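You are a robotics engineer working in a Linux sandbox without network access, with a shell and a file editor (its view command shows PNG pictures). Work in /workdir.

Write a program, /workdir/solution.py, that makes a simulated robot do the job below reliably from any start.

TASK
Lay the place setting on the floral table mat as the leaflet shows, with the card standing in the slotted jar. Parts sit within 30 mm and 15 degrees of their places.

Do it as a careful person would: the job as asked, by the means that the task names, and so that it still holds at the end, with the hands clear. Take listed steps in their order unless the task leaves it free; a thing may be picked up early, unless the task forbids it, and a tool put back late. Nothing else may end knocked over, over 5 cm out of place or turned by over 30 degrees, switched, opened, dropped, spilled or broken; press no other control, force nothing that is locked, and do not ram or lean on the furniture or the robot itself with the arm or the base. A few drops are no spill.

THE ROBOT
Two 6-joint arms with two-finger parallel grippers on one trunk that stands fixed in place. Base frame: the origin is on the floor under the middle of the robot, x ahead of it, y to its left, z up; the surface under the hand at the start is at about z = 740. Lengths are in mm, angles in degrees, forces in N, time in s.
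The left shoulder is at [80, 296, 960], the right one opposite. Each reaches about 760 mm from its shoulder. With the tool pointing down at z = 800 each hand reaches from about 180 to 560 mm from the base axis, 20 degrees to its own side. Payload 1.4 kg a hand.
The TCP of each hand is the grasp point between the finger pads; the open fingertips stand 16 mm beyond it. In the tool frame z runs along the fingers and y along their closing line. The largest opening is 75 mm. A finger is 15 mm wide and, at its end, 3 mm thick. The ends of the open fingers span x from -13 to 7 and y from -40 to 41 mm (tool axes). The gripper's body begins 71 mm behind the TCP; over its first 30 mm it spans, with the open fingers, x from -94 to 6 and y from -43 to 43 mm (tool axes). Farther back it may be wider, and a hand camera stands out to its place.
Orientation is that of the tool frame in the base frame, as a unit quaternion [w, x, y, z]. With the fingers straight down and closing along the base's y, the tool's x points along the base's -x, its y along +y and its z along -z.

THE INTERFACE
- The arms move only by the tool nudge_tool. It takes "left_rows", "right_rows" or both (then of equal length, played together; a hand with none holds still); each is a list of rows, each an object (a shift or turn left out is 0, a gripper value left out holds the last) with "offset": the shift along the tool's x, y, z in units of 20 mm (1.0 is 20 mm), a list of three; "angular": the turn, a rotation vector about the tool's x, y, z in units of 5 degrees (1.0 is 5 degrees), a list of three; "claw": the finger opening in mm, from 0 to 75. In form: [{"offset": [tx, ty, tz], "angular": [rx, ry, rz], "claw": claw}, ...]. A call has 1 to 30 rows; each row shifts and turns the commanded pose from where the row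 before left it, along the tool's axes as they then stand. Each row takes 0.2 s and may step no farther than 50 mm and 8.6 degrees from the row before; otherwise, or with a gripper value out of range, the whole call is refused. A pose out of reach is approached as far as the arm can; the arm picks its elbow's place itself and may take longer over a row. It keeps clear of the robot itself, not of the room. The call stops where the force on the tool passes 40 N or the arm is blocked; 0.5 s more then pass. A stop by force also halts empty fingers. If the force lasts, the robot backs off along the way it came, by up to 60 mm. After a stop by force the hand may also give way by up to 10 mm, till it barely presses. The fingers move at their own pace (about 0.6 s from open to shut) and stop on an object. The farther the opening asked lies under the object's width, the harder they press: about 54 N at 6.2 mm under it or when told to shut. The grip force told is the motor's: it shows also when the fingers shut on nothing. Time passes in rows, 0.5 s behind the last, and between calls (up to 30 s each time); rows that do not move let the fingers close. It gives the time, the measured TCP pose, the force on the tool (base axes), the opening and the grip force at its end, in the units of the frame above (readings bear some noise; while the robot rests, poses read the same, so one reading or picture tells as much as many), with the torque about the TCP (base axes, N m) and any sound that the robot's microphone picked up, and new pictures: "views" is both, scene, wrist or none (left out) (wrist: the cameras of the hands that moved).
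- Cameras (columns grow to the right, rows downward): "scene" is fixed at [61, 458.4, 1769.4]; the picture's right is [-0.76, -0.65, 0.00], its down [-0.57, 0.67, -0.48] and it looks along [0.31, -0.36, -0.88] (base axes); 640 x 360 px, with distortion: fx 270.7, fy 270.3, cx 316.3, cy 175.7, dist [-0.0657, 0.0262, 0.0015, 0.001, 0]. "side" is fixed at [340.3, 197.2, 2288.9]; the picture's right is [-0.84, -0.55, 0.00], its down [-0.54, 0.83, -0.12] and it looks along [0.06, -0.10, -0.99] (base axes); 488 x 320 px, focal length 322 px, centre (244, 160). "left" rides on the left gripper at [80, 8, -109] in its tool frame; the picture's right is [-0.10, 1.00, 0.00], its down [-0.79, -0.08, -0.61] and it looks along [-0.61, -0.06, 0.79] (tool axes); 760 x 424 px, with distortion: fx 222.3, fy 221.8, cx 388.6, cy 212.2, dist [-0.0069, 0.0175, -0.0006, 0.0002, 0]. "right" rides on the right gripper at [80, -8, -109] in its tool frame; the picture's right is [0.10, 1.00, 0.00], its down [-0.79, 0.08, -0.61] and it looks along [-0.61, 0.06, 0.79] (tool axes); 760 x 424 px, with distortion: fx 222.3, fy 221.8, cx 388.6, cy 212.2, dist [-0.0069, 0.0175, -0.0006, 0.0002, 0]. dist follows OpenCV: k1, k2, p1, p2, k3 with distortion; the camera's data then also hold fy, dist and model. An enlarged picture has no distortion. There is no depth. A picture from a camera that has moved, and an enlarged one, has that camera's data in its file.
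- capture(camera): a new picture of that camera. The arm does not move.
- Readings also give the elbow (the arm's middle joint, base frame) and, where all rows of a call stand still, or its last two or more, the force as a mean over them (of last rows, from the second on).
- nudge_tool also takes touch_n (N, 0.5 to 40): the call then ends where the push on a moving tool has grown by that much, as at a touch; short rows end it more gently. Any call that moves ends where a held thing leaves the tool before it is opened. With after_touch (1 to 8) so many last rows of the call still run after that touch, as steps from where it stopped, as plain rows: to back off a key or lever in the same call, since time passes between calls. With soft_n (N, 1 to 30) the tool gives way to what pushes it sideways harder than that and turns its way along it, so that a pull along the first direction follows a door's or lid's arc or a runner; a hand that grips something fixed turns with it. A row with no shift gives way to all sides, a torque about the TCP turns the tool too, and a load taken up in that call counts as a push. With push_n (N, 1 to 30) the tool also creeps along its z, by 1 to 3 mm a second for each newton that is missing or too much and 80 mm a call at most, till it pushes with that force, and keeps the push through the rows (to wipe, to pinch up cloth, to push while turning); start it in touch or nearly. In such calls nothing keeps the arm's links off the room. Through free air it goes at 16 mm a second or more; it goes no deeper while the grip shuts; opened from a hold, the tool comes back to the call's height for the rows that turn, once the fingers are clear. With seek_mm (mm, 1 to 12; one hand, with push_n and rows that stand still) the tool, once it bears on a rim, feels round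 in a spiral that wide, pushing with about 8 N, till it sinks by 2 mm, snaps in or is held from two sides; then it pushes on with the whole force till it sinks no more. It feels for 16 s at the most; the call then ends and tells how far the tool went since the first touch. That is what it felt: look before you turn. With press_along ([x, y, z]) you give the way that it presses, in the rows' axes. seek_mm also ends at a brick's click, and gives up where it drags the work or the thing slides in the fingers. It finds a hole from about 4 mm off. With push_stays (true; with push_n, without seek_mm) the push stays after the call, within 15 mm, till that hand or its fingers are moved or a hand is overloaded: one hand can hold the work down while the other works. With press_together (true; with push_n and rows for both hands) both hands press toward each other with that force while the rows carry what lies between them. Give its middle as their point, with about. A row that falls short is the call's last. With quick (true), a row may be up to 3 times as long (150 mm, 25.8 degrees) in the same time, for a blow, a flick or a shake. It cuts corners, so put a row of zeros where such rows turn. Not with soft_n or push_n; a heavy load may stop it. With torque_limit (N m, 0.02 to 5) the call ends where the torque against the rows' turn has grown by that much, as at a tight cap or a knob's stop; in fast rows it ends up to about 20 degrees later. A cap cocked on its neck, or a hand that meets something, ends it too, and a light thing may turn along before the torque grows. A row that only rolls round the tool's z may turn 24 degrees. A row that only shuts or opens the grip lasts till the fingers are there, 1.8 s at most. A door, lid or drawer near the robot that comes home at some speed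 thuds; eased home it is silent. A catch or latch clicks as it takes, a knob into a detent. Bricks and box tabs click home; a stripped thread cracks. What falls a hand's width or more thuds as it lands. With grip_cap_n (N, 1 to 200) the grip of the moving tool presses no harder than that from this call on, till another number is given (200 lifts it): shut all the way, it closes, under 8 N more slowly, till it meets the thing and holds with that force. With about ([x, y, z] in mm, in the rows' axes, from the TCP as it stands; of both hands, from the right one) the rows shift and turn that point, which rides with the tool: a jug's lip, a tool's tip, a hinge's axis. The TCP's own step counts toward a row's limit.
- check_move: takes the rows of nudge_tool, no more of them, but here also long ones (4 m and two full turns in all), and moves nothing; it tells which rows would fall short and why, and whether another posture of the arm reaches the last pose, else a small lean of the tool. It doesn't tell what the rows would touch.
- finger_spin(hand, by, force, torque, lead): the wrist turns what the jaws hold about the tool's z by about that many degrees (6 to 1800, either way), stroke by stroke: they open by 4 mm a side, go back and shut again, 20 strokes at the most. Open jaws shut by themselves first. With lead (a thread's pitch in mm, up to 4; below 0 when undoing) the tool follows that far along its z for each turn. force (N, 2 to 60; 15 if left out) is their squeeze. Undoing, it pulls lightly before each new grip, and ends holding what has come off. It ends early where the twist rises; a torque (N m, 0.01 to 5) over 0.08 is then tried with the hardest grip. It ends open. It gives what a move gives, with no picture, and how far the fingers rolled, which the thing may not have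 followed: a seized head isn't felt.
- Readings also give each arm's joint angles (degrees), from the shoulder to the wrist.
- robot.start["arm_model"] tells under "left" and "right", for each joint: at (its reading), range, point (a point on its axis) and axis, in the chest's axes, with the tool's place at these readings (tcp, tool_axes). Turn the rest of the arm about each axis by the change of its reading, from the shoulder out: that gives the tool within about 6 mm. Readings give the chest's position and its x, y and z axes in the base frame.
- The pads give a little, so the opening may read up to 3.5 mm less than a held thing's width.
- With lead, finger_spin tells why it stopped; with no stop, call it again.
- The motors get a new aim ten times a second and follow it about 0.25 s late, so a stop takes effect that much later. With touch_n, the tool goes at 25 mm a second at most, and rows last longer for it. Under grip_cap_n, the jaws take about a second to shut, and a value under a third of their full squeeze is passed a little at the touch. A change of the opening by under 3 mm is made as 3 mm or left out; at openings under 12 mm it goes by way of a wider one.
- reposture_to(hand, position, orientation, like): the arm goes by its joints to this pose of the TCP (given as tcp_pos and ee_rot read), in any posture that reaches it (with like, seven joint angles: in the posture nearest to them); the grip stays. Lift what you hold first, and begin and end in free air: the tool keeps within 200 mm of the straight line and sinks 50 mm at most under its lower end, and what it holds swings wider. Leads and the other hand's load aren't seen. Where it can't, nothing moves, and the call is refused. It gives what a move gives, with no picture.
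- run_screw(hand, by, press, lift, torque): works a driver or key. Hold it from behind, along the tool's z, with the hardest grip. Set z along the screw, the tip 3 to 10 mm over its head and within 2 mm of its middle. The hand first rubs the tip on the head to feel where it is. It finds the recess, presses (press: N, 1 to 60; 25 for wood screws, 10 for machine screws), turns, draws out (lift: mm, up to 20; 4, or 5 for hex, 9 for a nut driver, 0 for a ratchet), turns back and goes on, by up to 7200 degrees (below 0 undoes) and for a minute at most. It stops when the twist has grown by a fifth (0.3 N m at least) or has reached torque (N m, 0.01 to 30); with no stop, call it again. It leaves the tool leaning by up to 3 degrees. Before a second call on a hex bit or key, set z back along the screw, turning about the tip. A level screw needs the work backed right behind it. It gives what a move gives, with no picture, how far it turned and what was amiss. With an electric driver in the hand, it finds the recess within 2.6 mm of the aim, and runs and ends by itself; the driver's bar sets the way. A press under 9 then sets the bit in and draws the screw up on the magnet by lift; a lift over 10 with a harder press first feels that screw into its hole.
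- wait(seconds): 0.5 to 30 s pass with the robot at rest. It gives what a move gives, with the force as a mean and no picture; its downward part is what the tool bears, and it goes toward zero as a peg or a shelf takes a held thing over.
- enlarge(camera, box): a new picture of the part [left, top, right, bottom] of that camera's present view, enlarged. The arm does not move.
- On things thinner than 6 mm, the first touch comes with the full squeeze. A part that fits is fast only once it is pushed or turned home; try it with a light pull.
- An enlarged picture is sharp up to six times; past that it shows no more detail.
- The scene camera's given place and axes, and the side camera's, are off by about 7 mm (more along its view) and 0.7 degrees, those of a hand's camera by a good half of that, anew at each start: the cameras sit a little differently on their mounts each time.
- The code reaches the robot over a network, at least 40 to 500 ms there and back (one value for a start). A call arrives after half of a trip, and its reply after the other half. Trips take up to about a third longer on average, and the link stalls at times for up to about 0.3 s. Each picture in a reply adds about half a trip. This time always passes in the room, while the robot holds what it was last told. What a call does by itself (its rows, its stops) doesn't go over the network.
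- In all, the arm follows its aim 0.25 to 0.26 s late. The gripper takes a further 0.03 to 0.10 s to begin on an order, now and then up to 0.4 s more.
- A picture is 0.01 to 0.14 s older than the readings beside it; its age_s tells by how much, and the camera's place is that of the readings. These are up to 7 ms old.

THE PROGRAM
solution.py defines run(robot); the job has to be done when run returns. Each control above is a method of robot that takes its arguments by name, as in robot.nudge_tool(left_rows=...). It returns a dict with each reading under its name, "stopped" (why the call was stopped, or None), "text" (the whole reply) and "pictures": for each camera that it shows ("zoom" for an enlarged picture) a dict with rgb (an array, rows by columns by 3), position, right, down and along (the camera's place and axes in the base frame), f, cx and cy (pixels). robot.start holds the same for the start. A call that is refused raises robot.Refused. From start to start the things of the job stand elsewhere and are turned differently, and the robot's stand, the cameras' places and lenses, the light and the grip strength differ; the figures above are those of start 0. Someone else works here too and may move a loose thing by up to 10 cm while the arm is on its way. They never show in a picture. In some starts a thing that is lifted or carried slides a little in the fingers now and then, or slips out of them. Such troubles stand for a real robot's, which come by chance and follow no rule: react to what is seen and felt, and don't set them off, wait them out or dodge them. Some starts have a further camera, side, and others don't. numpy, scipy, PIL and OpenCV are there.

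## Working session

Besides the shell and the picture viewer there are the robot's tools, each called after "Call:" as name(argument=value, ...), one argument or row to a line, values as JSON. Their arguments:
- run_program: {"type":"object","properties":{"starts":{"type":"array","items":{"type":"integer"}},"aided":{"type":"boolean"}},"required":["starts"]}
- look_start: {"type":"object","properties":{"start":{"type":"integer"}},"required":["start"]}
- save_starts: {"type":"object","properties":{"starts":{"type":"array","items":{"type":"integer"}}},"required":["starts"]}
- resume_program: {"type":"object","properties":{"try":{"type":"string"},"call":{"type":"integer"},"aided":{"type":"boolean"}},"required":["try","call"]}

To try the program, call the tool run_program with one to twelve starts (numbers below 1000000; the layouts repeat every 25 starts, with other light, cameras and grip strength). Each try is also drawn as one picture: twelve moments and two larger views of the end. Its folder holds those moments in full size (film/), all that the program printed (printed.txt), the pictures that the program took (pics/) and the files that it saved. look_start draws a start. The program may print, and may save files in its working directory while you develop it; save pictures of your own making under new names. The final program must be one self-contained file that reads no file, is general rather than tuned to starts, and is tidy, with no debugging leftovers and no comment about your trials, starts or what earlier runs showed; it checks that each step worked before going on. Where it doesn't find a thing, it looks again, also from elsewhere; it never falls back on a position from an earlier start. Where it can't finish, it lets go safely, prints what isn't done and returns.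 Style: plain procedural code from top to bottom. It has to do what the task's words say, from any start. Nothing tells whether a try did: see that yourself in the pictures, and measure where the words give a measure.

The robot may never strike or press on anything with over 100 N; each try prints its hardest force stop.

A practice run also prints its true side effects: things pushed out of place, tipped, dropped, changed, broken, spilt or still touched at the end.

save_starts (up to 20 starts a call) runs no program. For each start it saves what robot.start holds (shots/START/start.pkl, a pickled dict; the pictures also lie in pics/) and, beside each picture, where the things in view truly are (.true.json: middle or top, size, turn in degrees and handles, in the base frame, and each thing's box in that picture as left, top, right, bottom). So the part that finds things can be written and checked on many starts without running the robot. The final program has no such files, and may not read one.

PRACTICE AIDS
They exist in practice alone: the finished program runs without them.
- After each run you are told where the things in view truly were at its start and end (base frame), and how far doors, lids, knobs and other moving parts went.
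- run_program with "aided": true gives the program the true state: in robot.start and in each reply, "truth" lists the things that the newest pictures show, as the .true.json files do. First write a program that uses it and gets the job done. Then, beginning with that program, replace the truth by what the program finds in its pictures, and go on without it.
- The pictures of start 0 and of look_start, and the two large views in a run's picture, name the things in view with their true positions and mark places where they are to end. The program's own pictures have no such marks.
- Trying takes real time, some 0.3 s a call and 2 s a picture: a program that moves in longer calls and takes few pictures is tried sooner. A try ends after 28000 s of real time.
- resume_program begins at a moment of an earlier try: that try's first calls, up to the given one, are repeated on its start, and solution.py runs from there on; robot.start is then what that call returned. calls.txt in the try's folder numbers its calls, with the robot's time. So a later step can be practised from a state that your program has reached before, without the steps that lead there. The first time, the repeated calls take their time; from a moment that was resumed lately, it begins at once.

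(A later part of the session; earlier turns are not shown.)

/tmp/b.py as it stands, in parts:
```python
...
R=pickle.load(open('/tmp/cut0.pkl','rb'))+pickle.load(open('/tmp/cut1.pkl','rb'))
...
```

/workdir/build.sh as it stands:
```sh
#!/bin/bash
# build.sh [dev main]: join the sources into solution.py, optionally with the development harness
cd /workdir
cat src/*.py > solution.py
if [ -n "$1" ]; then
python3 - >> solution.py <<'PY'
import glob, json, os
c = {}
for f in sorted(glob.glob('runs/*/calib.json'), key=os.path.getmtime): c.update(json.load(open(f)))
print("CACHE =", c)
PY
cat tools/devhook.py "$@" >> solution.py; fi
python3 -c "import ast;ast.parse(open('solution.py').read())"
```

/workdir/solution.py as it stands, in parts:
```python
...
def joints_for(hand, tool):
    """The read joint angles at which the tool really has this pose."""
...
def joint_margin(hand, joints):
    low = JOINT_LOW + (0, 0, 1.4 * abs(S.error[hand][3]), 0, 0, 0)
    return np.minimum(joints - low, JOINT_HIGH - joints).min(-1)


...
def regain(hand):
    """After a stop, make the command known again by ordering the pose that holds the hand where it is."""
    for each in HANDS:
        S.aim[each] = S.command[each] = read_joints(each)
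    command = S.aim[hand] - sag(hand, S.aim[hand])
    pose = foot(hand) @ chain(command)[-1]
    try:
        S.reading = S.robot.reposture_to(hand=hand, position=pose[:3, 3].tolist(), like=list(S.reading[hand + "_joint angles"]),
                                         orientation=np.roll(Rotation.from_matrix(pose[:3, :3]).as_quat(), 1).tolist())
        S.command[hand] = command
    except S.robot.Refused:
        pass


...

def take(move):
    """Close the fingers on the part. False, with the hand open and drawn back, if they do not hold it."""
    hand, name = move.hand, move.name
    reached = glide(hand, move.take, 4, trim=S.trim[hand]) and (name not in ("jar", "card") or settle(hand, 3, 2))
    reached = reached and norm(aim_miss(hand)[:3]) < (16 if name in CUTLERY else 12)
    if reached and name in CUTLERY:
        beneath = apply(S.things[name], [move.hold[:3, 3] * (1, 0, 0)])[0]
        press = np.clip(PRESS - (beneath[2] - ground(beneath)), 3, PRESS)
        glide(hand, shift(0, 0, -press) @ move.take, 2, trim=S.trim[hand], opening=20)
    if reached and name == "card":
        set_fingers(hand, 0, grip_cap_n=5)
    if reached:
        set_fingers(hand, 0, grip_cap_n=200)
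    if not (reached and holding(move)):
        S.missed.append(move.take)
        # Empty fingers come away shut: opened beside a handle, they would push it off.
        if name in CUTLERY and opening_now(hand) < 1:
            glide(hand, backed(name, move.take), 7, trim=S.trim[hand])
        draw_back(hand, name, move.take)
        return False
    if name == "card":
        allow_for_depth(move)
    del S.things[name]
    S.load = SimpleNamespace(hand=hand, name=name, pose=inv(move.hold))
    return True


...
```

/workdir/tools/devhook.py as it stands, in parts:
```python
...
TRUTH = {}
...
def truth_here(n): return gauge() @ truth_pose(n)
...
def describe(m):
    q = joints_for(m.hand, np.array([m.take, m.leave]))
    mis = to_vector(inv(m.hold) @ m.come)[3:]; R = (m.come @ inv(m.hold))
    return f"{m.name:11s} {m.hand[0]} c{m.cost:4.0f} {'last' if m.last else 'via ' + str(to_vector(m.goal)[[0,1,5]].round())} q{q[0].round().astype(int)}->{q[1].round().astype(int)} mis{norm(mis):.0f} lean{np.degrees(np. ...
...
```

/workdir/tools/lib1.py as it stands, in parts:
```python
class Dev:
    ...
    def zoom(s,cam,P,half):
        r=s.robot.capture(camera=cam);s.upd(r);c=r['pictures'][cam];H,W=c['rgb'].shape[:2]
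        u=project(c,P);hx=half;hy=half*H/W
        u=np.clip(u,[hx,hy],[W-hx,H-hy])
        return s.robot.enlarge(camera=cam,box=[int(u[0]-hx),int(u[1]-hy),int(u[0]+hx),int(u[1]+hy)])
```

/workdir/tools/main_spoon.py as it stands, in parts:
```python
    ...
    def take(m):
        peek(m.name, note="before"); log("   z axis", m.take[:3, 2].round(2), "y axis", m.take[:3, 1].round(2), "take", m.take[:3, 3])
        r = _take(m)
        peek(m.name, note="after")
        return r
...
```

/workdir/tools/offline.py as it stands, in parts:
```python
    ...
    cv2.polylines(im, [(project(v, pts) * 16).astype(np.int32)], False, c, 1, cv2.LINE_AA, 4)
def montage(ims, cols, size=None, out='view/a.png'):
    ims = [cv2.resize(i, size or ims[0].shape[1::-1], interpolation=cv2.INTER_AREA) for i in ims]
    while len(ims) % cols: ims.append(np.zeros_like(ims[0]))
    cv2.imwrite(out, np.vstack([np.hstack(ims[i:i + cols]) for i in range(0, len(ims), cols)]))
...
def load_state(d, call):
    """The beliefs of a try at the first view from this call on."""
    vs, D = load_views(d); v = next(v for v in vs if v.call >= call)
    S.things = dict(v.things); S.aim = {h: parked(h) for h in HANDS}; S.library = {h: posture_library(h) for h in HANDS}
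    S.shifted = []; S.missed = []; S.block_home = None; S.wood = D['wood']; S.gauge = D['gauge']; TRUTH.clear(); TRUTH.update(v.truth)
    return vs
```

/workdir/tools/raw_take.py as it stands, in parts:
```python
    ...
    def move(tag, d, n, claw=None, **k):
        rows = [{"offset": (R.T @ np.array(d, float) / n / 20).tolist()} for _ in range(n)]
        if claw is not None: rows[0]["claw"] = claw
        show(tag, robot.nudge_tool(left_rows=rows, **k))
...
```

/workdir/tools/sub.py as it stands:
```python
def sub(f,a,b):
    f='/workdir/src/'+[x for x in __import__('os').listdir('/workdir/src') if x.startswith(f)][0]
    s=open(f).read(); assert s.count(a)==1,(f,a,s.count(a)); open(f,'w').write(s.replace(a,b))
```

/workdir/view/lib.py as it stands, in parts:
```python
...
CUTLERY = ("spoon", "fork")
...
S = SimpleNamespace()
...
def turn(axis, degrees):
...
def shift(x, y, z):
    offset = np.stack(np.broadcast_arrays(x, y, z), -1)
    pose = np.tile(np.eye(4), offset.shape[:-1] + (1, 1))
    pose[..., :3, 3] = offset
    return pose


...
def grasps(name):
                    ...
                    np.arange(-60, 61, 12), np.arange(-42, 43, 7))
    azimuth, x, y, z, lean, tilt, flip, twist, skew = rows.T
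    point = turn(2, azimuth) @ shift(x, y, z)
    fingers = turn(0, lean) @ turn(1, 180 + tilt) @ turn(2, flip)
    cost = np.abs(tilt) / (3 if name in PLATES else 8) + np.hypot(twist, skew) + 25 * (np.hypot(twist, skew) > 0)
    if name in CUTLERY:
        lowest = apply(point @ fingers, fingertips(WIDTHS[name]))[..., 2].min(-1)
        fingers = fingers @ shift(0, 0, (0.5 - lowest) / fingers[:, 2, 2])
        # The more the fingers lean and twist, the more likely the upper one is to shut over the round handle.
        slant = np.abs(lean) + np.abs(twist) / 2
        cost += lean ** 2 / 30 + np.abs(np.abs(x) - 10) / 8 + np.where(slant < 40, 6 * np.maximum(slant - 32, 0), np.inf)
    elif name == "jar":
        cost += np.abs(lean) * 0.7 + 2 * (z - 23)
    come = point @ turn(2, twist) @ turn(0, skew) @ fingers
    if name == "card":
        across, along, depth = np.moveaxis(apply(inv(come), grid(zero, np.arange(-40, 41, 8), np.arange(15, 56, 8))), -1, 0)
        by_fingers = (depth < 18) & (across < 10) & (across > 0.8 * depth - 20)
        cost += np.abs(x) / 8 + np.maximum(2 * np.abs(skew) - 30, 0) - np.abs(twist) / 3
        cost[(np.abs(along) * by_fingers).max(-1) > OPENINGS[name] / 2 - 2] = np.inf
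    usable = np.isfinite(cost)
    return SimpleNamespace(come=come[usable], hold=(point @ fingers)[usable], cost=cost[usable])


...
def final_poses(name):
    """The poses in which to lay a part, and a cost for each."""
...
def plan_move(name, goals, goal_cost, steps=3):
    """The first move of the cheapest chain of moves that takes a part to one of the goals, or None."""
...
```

```bash
cd /workdir; cat > /tmp/e.py <<'EOF'
exec(open('/workdir/tools/sub.py').read())
sub('60', '''        # The more the fingers lean and twist, the more likely the upper one is to shut over the round handle.
''', '''        # The more the fingers lean and twist, the more likely the upper one is to shut over the round handle.
        # So those that lean most come down beyond it, and the lower one scoops it up.
        beyond = np.sign(lean) * np.maximum(np.abs(lean) - 24, 0) / 2
''')
sub('60', '''    come = point @ turn(2, twist) @ turn(0, skew) @ fingers
''', '''    come = point @ turn(2, twist) @ turn(0, skew) @ shift(0, beyond if name in CUTLERY else 0, 0) @ fingers
''')
EOF
python /tmp/e.py; cat > /tmp/f1.py <<'EOF'
import sys
exec(open('/workdir/tools/offline.py').read())
d, call, name = sys.argv[1].split(':')
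load_state('runs/' + d, int(call))
if name in TRUTH and d != '047_start191': S.things[name] = truth_here(name)
if len(sys.argv) > 2: S.things[name] = shift(float(sys.argv[2]), 0, 0) @ S.things[name]
m = plan_move(name, *final_poses(name), 3)
print(sys.argv[1:], S.things[name][:2, 3].round(), describe(m) + f" leanY {np.degrees(np.arcsin(m.come[2, 1])):.0f} take {m.take[:3, 3].round()} come-hold {(S.things[name] @ m.come - S.things[name] @ m.hold)[:3, 3].round(1)}" if m else None)
EOF
nproc; export OMP_NUM_THREADS=1 OPENBLAS_NUM_THREADS=1; for a in "047_start116:28:spoon" "047_start191:27:spoon" "047_start141:68:spoon" "042_start139:33:fork" "047_start116:28:spoon 6" "047_start116:28:spoon 12"; do timeout 80 python /tmp/f1.py $a & done; wait
```

```text
2
['042_start139:33:fork'] [677. 526.] fork        l c  61 via [447. 447. 120.] q[14 79 37 33 -7 98]->[  5  39 119  -1 -22  67] mis0 lean0 at[-13.   8.  20.] leanY 30 take [674. 513. 759.] come-hold [3.  0.3 0. ]
['047_start116:28:spoon', '6'] [710. 283.] spoon       l c 153 via [401. 399.  89.] q[ 6 79 42 19 34 51]->[ -5  57  84  68 -52 -97] mis30 lean0 at[-26.  -4.  18.] leanY 18 take [696. 303. 757.] come-hold [-6.7 -5.   0. ]
['047_start116:28:spoon', '12'] [716. 283.] None
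['047_start191:27:spoon'] [704. 281.] spoon       l c 136 via [402. 397. -91.] q[  6  78  41  32 -13 -93]->[ 36  34 133 -17  11 -61] mis0 lean0 at[-79. -10.  20.] leanY -36 take [689. 359. 759.] come-hold [5.9 0.9 0. ]
['047_start116:28:spoon'] [704. 283.] spoon       l c 127 via [401. 399. -91.] q[  4  80  37  33  -3 -94]->[ 34  34 133 -12  19 -61] mis0 lean0 at[-34.  -9.  19.] leanY -36 take [696. 317. 759.] come-hold [5.9 0.9 0. ]
['047_start141:68:spoon'] [701. 284.] spoon       l c 126 via [398. 398. -90.] q[  4  77  43  30  -3 -94]->[ 34  33 135 -12  19 -61] mis0 lean0 at[-34.  -9.  19.] leanY -36 take [693. 317. 759.] come-hold [5.9 0.9 0. ]
```

```bash
cd /workdir; cp src_good4/60_plan.py src/60_plan.py; cat > /tmp/e.py <<'EOF'
exec(open('/workdir/tools/sub.py').read())
sub('70', '''def take(move):
    """Close the fingers on the part. False, with the hand open and drawn back, if they do not hold it."""
    hand, name = move.hand, move.name
''', '''def scooping(hand, tool):
    """The tool's pose for taking cutlery. Fingers that lean far over come down a little beyond the handle, as far as
    the arm reaches: the lower one then scoops it up, and the upper one does not shut over it."""
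    closing = tool[:3, 1] * np.sign(tool[2, 1])
    beyond = 0.6 * max(np.degrees(np.arcsin(closing[2])) - 24, 0)
    for share in (1, 0.5):
        further = shift(*(share * beyond * closing[:2]), 0) @ tool
        if joint_margin(hand, joints_for(hand, further)) > -2:
            return further
    return tool


def take(move):
    """Close the fingers on the part. False, with the hand open and drawn back, if they do not hold it."""
    hand, name = move.hand, move.name
    if name in CUTLERY:
        move.take = scooping(hand, move.take)
''')
EOF
python /tmp/e.py; cat >> /tmp/f1.py <<'EOF'
t = scooping(m.hand, m.take); print((t - m.take)[:3, 3].round(1), joints_for(m.hand, t).round())
EOF
export OMP_NUM_THREADS=1 OPENBLAS_NUM_THREADS=1; for a in "047_start116:28:spoon" "042_start139:33:fork"; do timeout 60 python /tmp/f1.py $a & done; wait; ./build.sh; diff solution.py view/solution_good4.py; cp solution.py view/solution_good5.py
```

```text
['042_start139:33:fork'] [677. 526.] fork        l c  59 via [447. 447. 120.] q[15 76 43 33  4 98]->[  6  37 123  -6 -12  69] mis0 lean0 at[-34.   7.  19.] leanY 30 take [673. 492. 759.] come-hold [0. 0. 0.]
[3.1 0.3 0. ] [15. 77. 40. 34.  4. 98.]
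['047_start116:28:spoon'] [704. 283.] spoon       l c 120 via [401. 399. -91.] q[  4  76  46  28  -3 -94]->[ 34  34 133 -12  19 -61] mis0 lean0 at[-34.  -9.  19.] leanY -36 take [690. 316. 759.] come-hold [0. 0. 0.]
[5.8 0.8 0. ] [  4.  80.  38.  32.  -3. -94.]
1638,1649d1637
< def scooping(hand, tool):
<     """The tool's pose for taking cutlery. Fingers that lean far over come down a little beyond the handle, as far as
<     the arm reaches: the lower one then scoops it up, and the upper one does not shut over it."""
<     closing = tool[:3, 1] * np.sign(tool[2, 1])
<     beyond = 0.6 * max(np.degrees(np.arcsin(closing[2])) - 24, 0)
<     for share in (1, 0.5):
<         further = shift(*(share * beyond * closing[:2]), 0) @ tool
<         if joint_margin(hand, joints_for(hand, further)) > -2:
<             return further
<     return tool
< 
< 
1653,1654d1640
<     if name in CUTLERY:
<         move.take = scooping(hand, move.take)
```

Call:
run_program(
  starts=[241,239,215],
)

```text
start 241: the program ran to its end; ended at 1055 s after 246 calls; force stops 0; side effects: none; picture: runs/052_start241/film.png
truly, at the start (base frame, mm): blue-rimmed plate middle [286.0, 332.0, 780.0], turned -89.0 degrees; small lattice plate middle [289.0, -397.0, 780.0], turned -99.0 degrees; blue floral bowl middle [527.0, -450.0, 774.0], turned 131.0 degrees; bamboo fork middle [482.0, 346.0, 764.0], turned -15.0 degrees; bamboo spoon middle [700.0, 288.0, 746.0], turned -171.0 degrees; green glass middle [465.0, -600.0, 790.0], turned -106.0 degrees; slotted jar middle [619.0, 511.0, 761.0], turned -129.0 degrees; green-edged card middle [614.0, 244.0, 774.0], turned -88.0 degrees; plate riser middle [286.0, 332.0, 755.0], turned -89.0 degrees; plate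 riser middle [289.0, -397.0, 755.0], turned -99.0 degrees; cutlery rest middle [516.0, 378.0, 749.0], turned -92.0 degrees; floral table mat middle [366.0, -50.0, 742.0], turned -90.0 degrees; card block middle [614.0, 244.0, 750.0], turned -88.0 degrees
truly, at the end (base frame, mm): blue-rimmed plate middle [344.0, -49.0, 755.0], turned -89.0 degrees; small lattice plate middle [343.0, -47.0, 759.0], turned -99.0 degrees; blue floral bowl middle [349.0, -54.0, 786.0], turned -167.0 degrees; bamboo fork middle [398.0, 397.0, 746.0], turned 0.0 degrees; bamboo spoon middle [736.0, 292.0, 746.0], turned -166.0 degrees; green glass middle [465.0, -600.0, 790.0], turned -106.0 degrees; slotted jar middle [619.0, 511.0, 761.0], turned -129.0 degrees; green-edged card middle [614.0, 244.0, 774.0], turned -88.0 degrees; plate riser middle [289.0, -397.0, 755.0], turned -99.0 degrees; plate riser middle [286.0, 332.0, 755.0], turned -89.0 degrees; cutlery rest middle [516.0, 378.0, 749.0], turned -92.0 degrees; floral table mat middle [366.0, -50.0, 742.0], turned -90.0 degrees
the arms find no way to move the spoon
the arms find no way to move the spoon
the arms find no way to move the spoon
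Not done: spoon, fork, glass, jar, card

start 239: the program ran to its end; ended at 1009 s after 313 calls; force stops 0; side effects: none; picture: runs/052_start239/film.png
truly, at the start (base frame, mm): blue-rimmed plate middle [318.0, 407.0, 780.0], turned -74.0 degrees; small lattice plate middle [289.0, -357.0, 780.0], turned -103.0 degrees; blue floral bowl middle [505.0, -322.0, 774.0], turned -90.0 degrees; bamboo fork middle [676.0, 529.0, 746.0], turned 6.0 degrees; bamboo spoon middle [532.0, 549.0, 764.0], turned -179.0 degrees; green glass middle [624.0, -468.0, 790.0], turned 5.0 degrees; slotted jar middle [536.0, 336.0, 761.0], turned -82.0 degrees; green-edged card middle [621.0, 344.0, 774.0], turned -113.0 degrees; floral table mat middle [366.0, 50.0, 742.0], turned -90.0 degrees; plate riser middle [289.0, -357.0, 755.0], turned -103.0 degrees
truly, at the end (base frame, mm): blue-rimmed plate middle [342.0, 51.0, 755.0], turned -74.0 degrees; small lattice plate middle [338.0, 51.0, 759.0], turned -93.0 degrees; blue floral bowl middle [340.0, 50.0, 786.0], turned -22.0 degrees; bamboo fork middle [317.0, 230.0, 751.0], turned -91.0 degrees; bamboo spoon middle [308.0, -129.0, 751.0], turned -90.0 degrees; green glass middle [485.0, -122.0, 795.0], turned 65.0 degrees; slotted jar middle [485.0, 222.0, 766.0], turned -89.0 degrees; green-edged card middle [486.0, 215.0, 802.0], turned -89.0 degrees; plate riser middle [289.0, -357.0, 755.0], turned -103.0 degrees; plate riser middle [318.0, 407.0, 755.0], turned -74.0 degrees; cutlery rest middle [558.0, 513.0, 749.0], turned -92.0 degrees; card block middle [613.0, 346.0, 750.0], turned -114.0 degrees
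The place setting is laid.

start 215: the program ran to its end; ended at 1051 s after 308 calls; force stops 0; side effects: none; picture: runs/052_start215/film.png
truly, at the start (base frame, mm): blue-rimmed plate middle [290.0, 446.0, 780.0], turned -84.0 degrees; small lattice plate middle [241.0, -302.0, 780.0], turned -92.0 degrees; blue floral bowl middle [569.0, -300.0, 774.0], turned -113.0 degrees; bamboo fork middle [636.0, 523.0, 750.0], turned 101.0 degrees; bamboo spoon middle [511.0, 256.0, 751.0], turned 90.0 degrees; green glass middle [434.0, -395.0, 790.0], turned -90.0 degrees; slotted jar middle [514.0, 353.0, 761.0], turned -56.0 degrees; green-edged card middle [612.0, 361.0, 774.0], turned -82.0 degrees; plate riser middle [290.0, 446.0, 755.0], turned -84.0 degrees; floral table mat middle [366.0, 50.0, 742.0], turned -90.0 degrees; cutlery rest middle [566.0, 518.0, 749.0], turned -92.0 degrees
truly, at the end (base frame, mm): blue-rimmed plate middle [344.0, 50.0, 755.0], turned -83.0 degrees; small lattice plate middle [342.0, 52.0, 759.0], turned -82.0 degrees; blue floral bowl middle [353.0, 50.0, 786.0], turned -61.0 degrees; bamboo fork middle [320.0, 229.0, 751.0], turned -90.0 degrees; bamboo spoon middle [316.0, -131.0, 751.0], turned -87.0 degrees; green glass middle [489.0, -120.0, 795.0], turned -50.0 degrees; slotted jar middle [487.0, 221.0, 766.0], turned -88.0 degrees; green-edged card middle [487.0, 224.0, 802.0], turned -87.0 degrees; plate riser middle [290.0, 446.0, 755.0], turned -84.0 degrees; plate riser middle [241.0, -302.0, 755.0], turned -92.0 degrees; cutlery rest middle [566.0, 518.0, 749.0], turned -92.0 degrees; card block middle [601.0, 350.0, 750.0], turned -68.0 degrees
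The place setting is laid.
```

```bash
cd /workdir; cmp solution.py view/solution_good5.py && cmp solution.py runs/052_start215/solution.py && echo same; grep -n -i "truth\|CACHE\|pickle\|open(\|start [0-9]\|trial" solution.py; awk '$1>=150 && $1<=225 {printf "%s:%s:%s ", $1,$2,substr($4,1,3)}' runs/052_start241/calls.txt | fold -w 200; echo; python - <<'EOF'
import json,glob,os,cv2,numpy as np
ims=[]
for f in sorted(glob.glob('runs/052_start241/pics/*zoom.json')):
    j=json.load(open(f)); R=np.array([j['right'],j['down'],j['along']]); p=R@(np.array([715,290,746])-j['position'])
    im=cv2.imread(f[:-5]+'.png')
    u,v=j['f']*p[:2]/p[2]+[j['cx'],j['cy']]
    if p[2]>0 and j['position'][0]>560 and j['position'][1]>100 and 0<u<im.shape[1] and 0<v<im.shape[0]:
        im=cv2.resize(im,(380,212)); cv2.putText(im,os.path.basename(f)[:3],(5,20),0,0.7,(0,0,255),2); ims.append(im)
ims=ims[:16]
while len(ims)%4: ims.append(np.zeros_like(ims[0]))
cv2.imwrite('view/a.png',np.vstack([np.hstack(ims[i:i+4]) for i in range(0,len(ims),4)]))
EOF
```

```text
same
150:530.6:nud 151:534.0:nud 152:535.6:nud 153:536.5:nud 154:539.1:nud 155:540.1:nud 156:540.9:nud 157:544.6:nud 158:544.7:enl 159:551.4:nud 160:551.5:enl 161:568.2:nud 162:568.3:enl 163:576.2:nud 164:
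577.8:nud 165:577.9:enl 166:609.0:nud 167:609.1:enl 168:612.3:nud 169:612.4:enl 170:646.2:nud 171:646.3:enl 172:651.5:nud 173:651.6:enl 174:656.2:nud 175:656.3:enl 176:660.0:nud 177:660.1:enl 178:688.
8:nud 179:688.9:enl 180:690.4:nud 181:693.5:nud 182:694.5:nud 183:695.4:nud 184:699.4:nud 185:701.4:nud 186:702.4:nud 187:704.4:nud 188:710.0:nud 189:710.1:enl 190:714.5:nud 191:714.5:enl 192:719.7:nu
d 193:719.8:enl 194:724.5:nud 195:724.5:enl 196:742.5:nud 197:742.6:enl 198:750.8:nud 199:752.3:nud 200:752.4:enl 201:788.5:nud 202:790.6:nud 203:790.7:enl 204:795.9:nud 205:795.9:enl 206:828.7:nud 20
7:828.8:cap 208:835.6:nud 209:836.4:nud 210:836.5:cap 211:839.7:nud 212:839.7:cap 213:849.4:nud 214:849.4:enl 215:856.7:nud 216:857.5:nud 217:857.5:enl 218:890.7:nud 219:890.8:enl 220:894.2:nud 221:89
4.3:enl 222:928.9:nud 223:928.9:cap 224:935.8:nud 225:936.6:nud 
```

View /workdir/view/a.png

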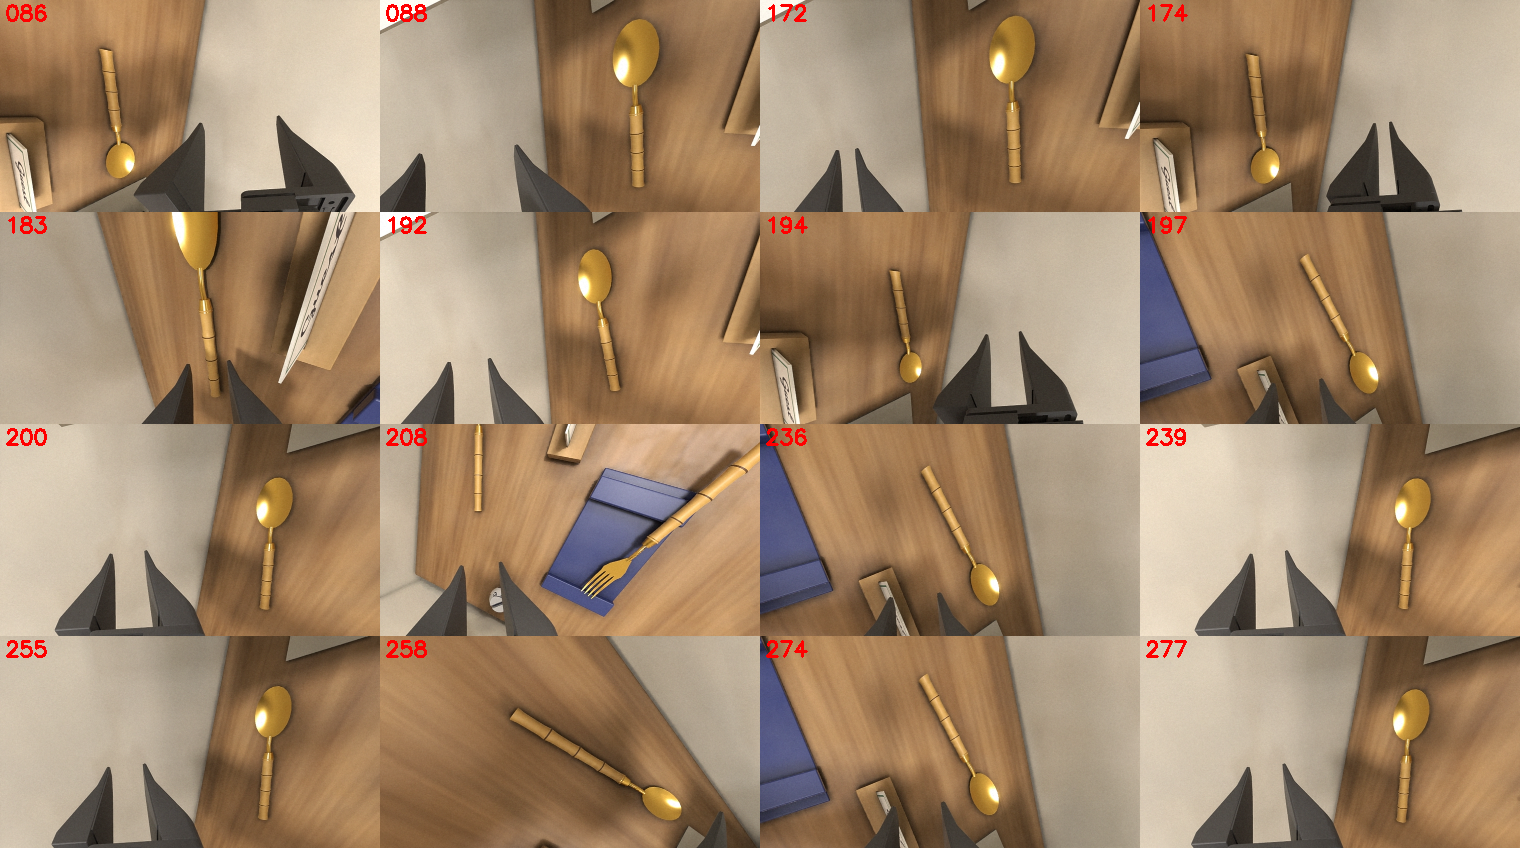

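View /workdir/runs/052_start215/film.png

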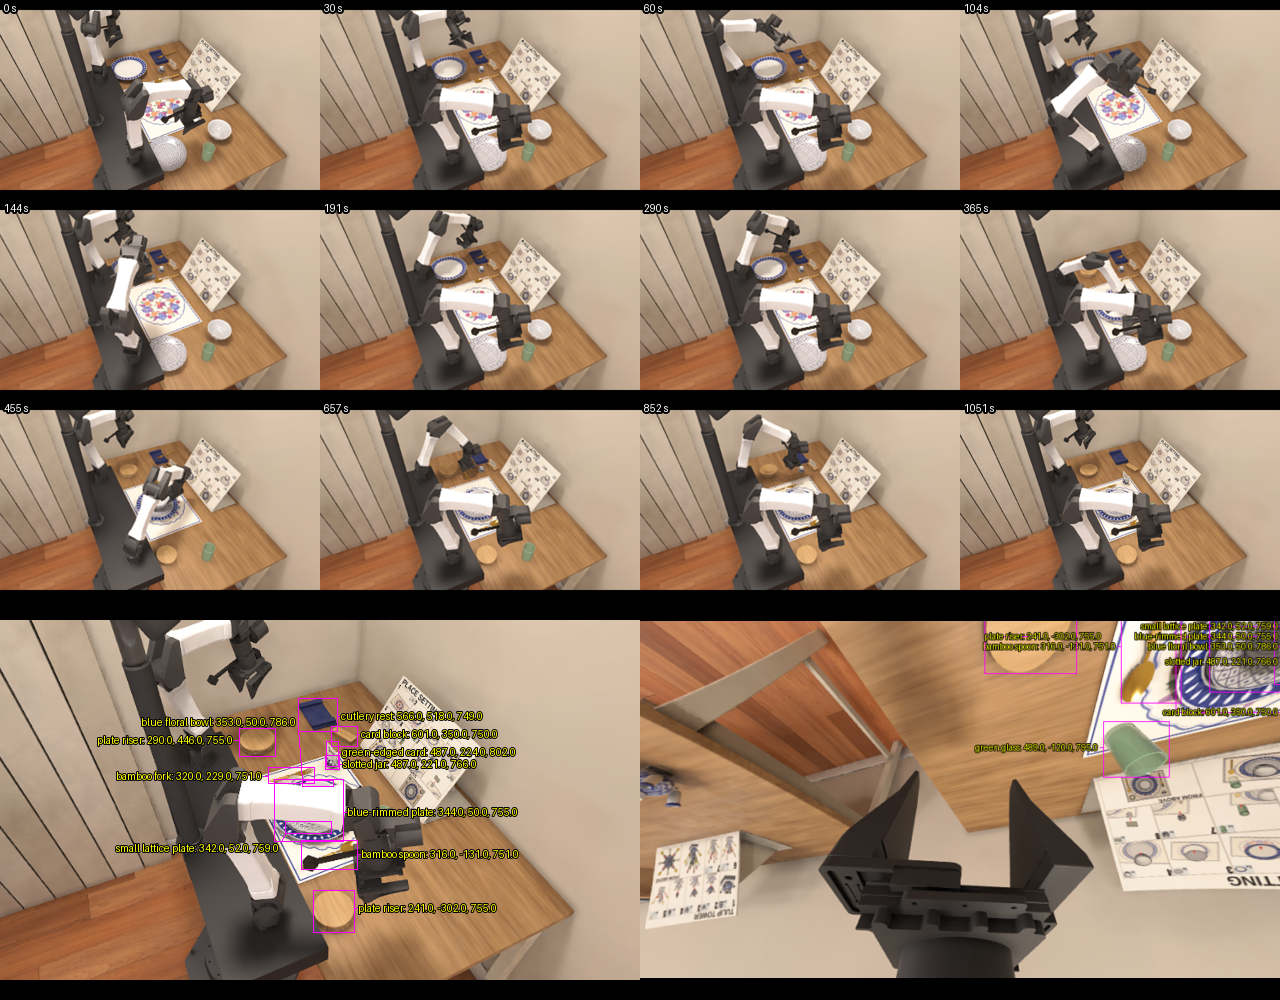

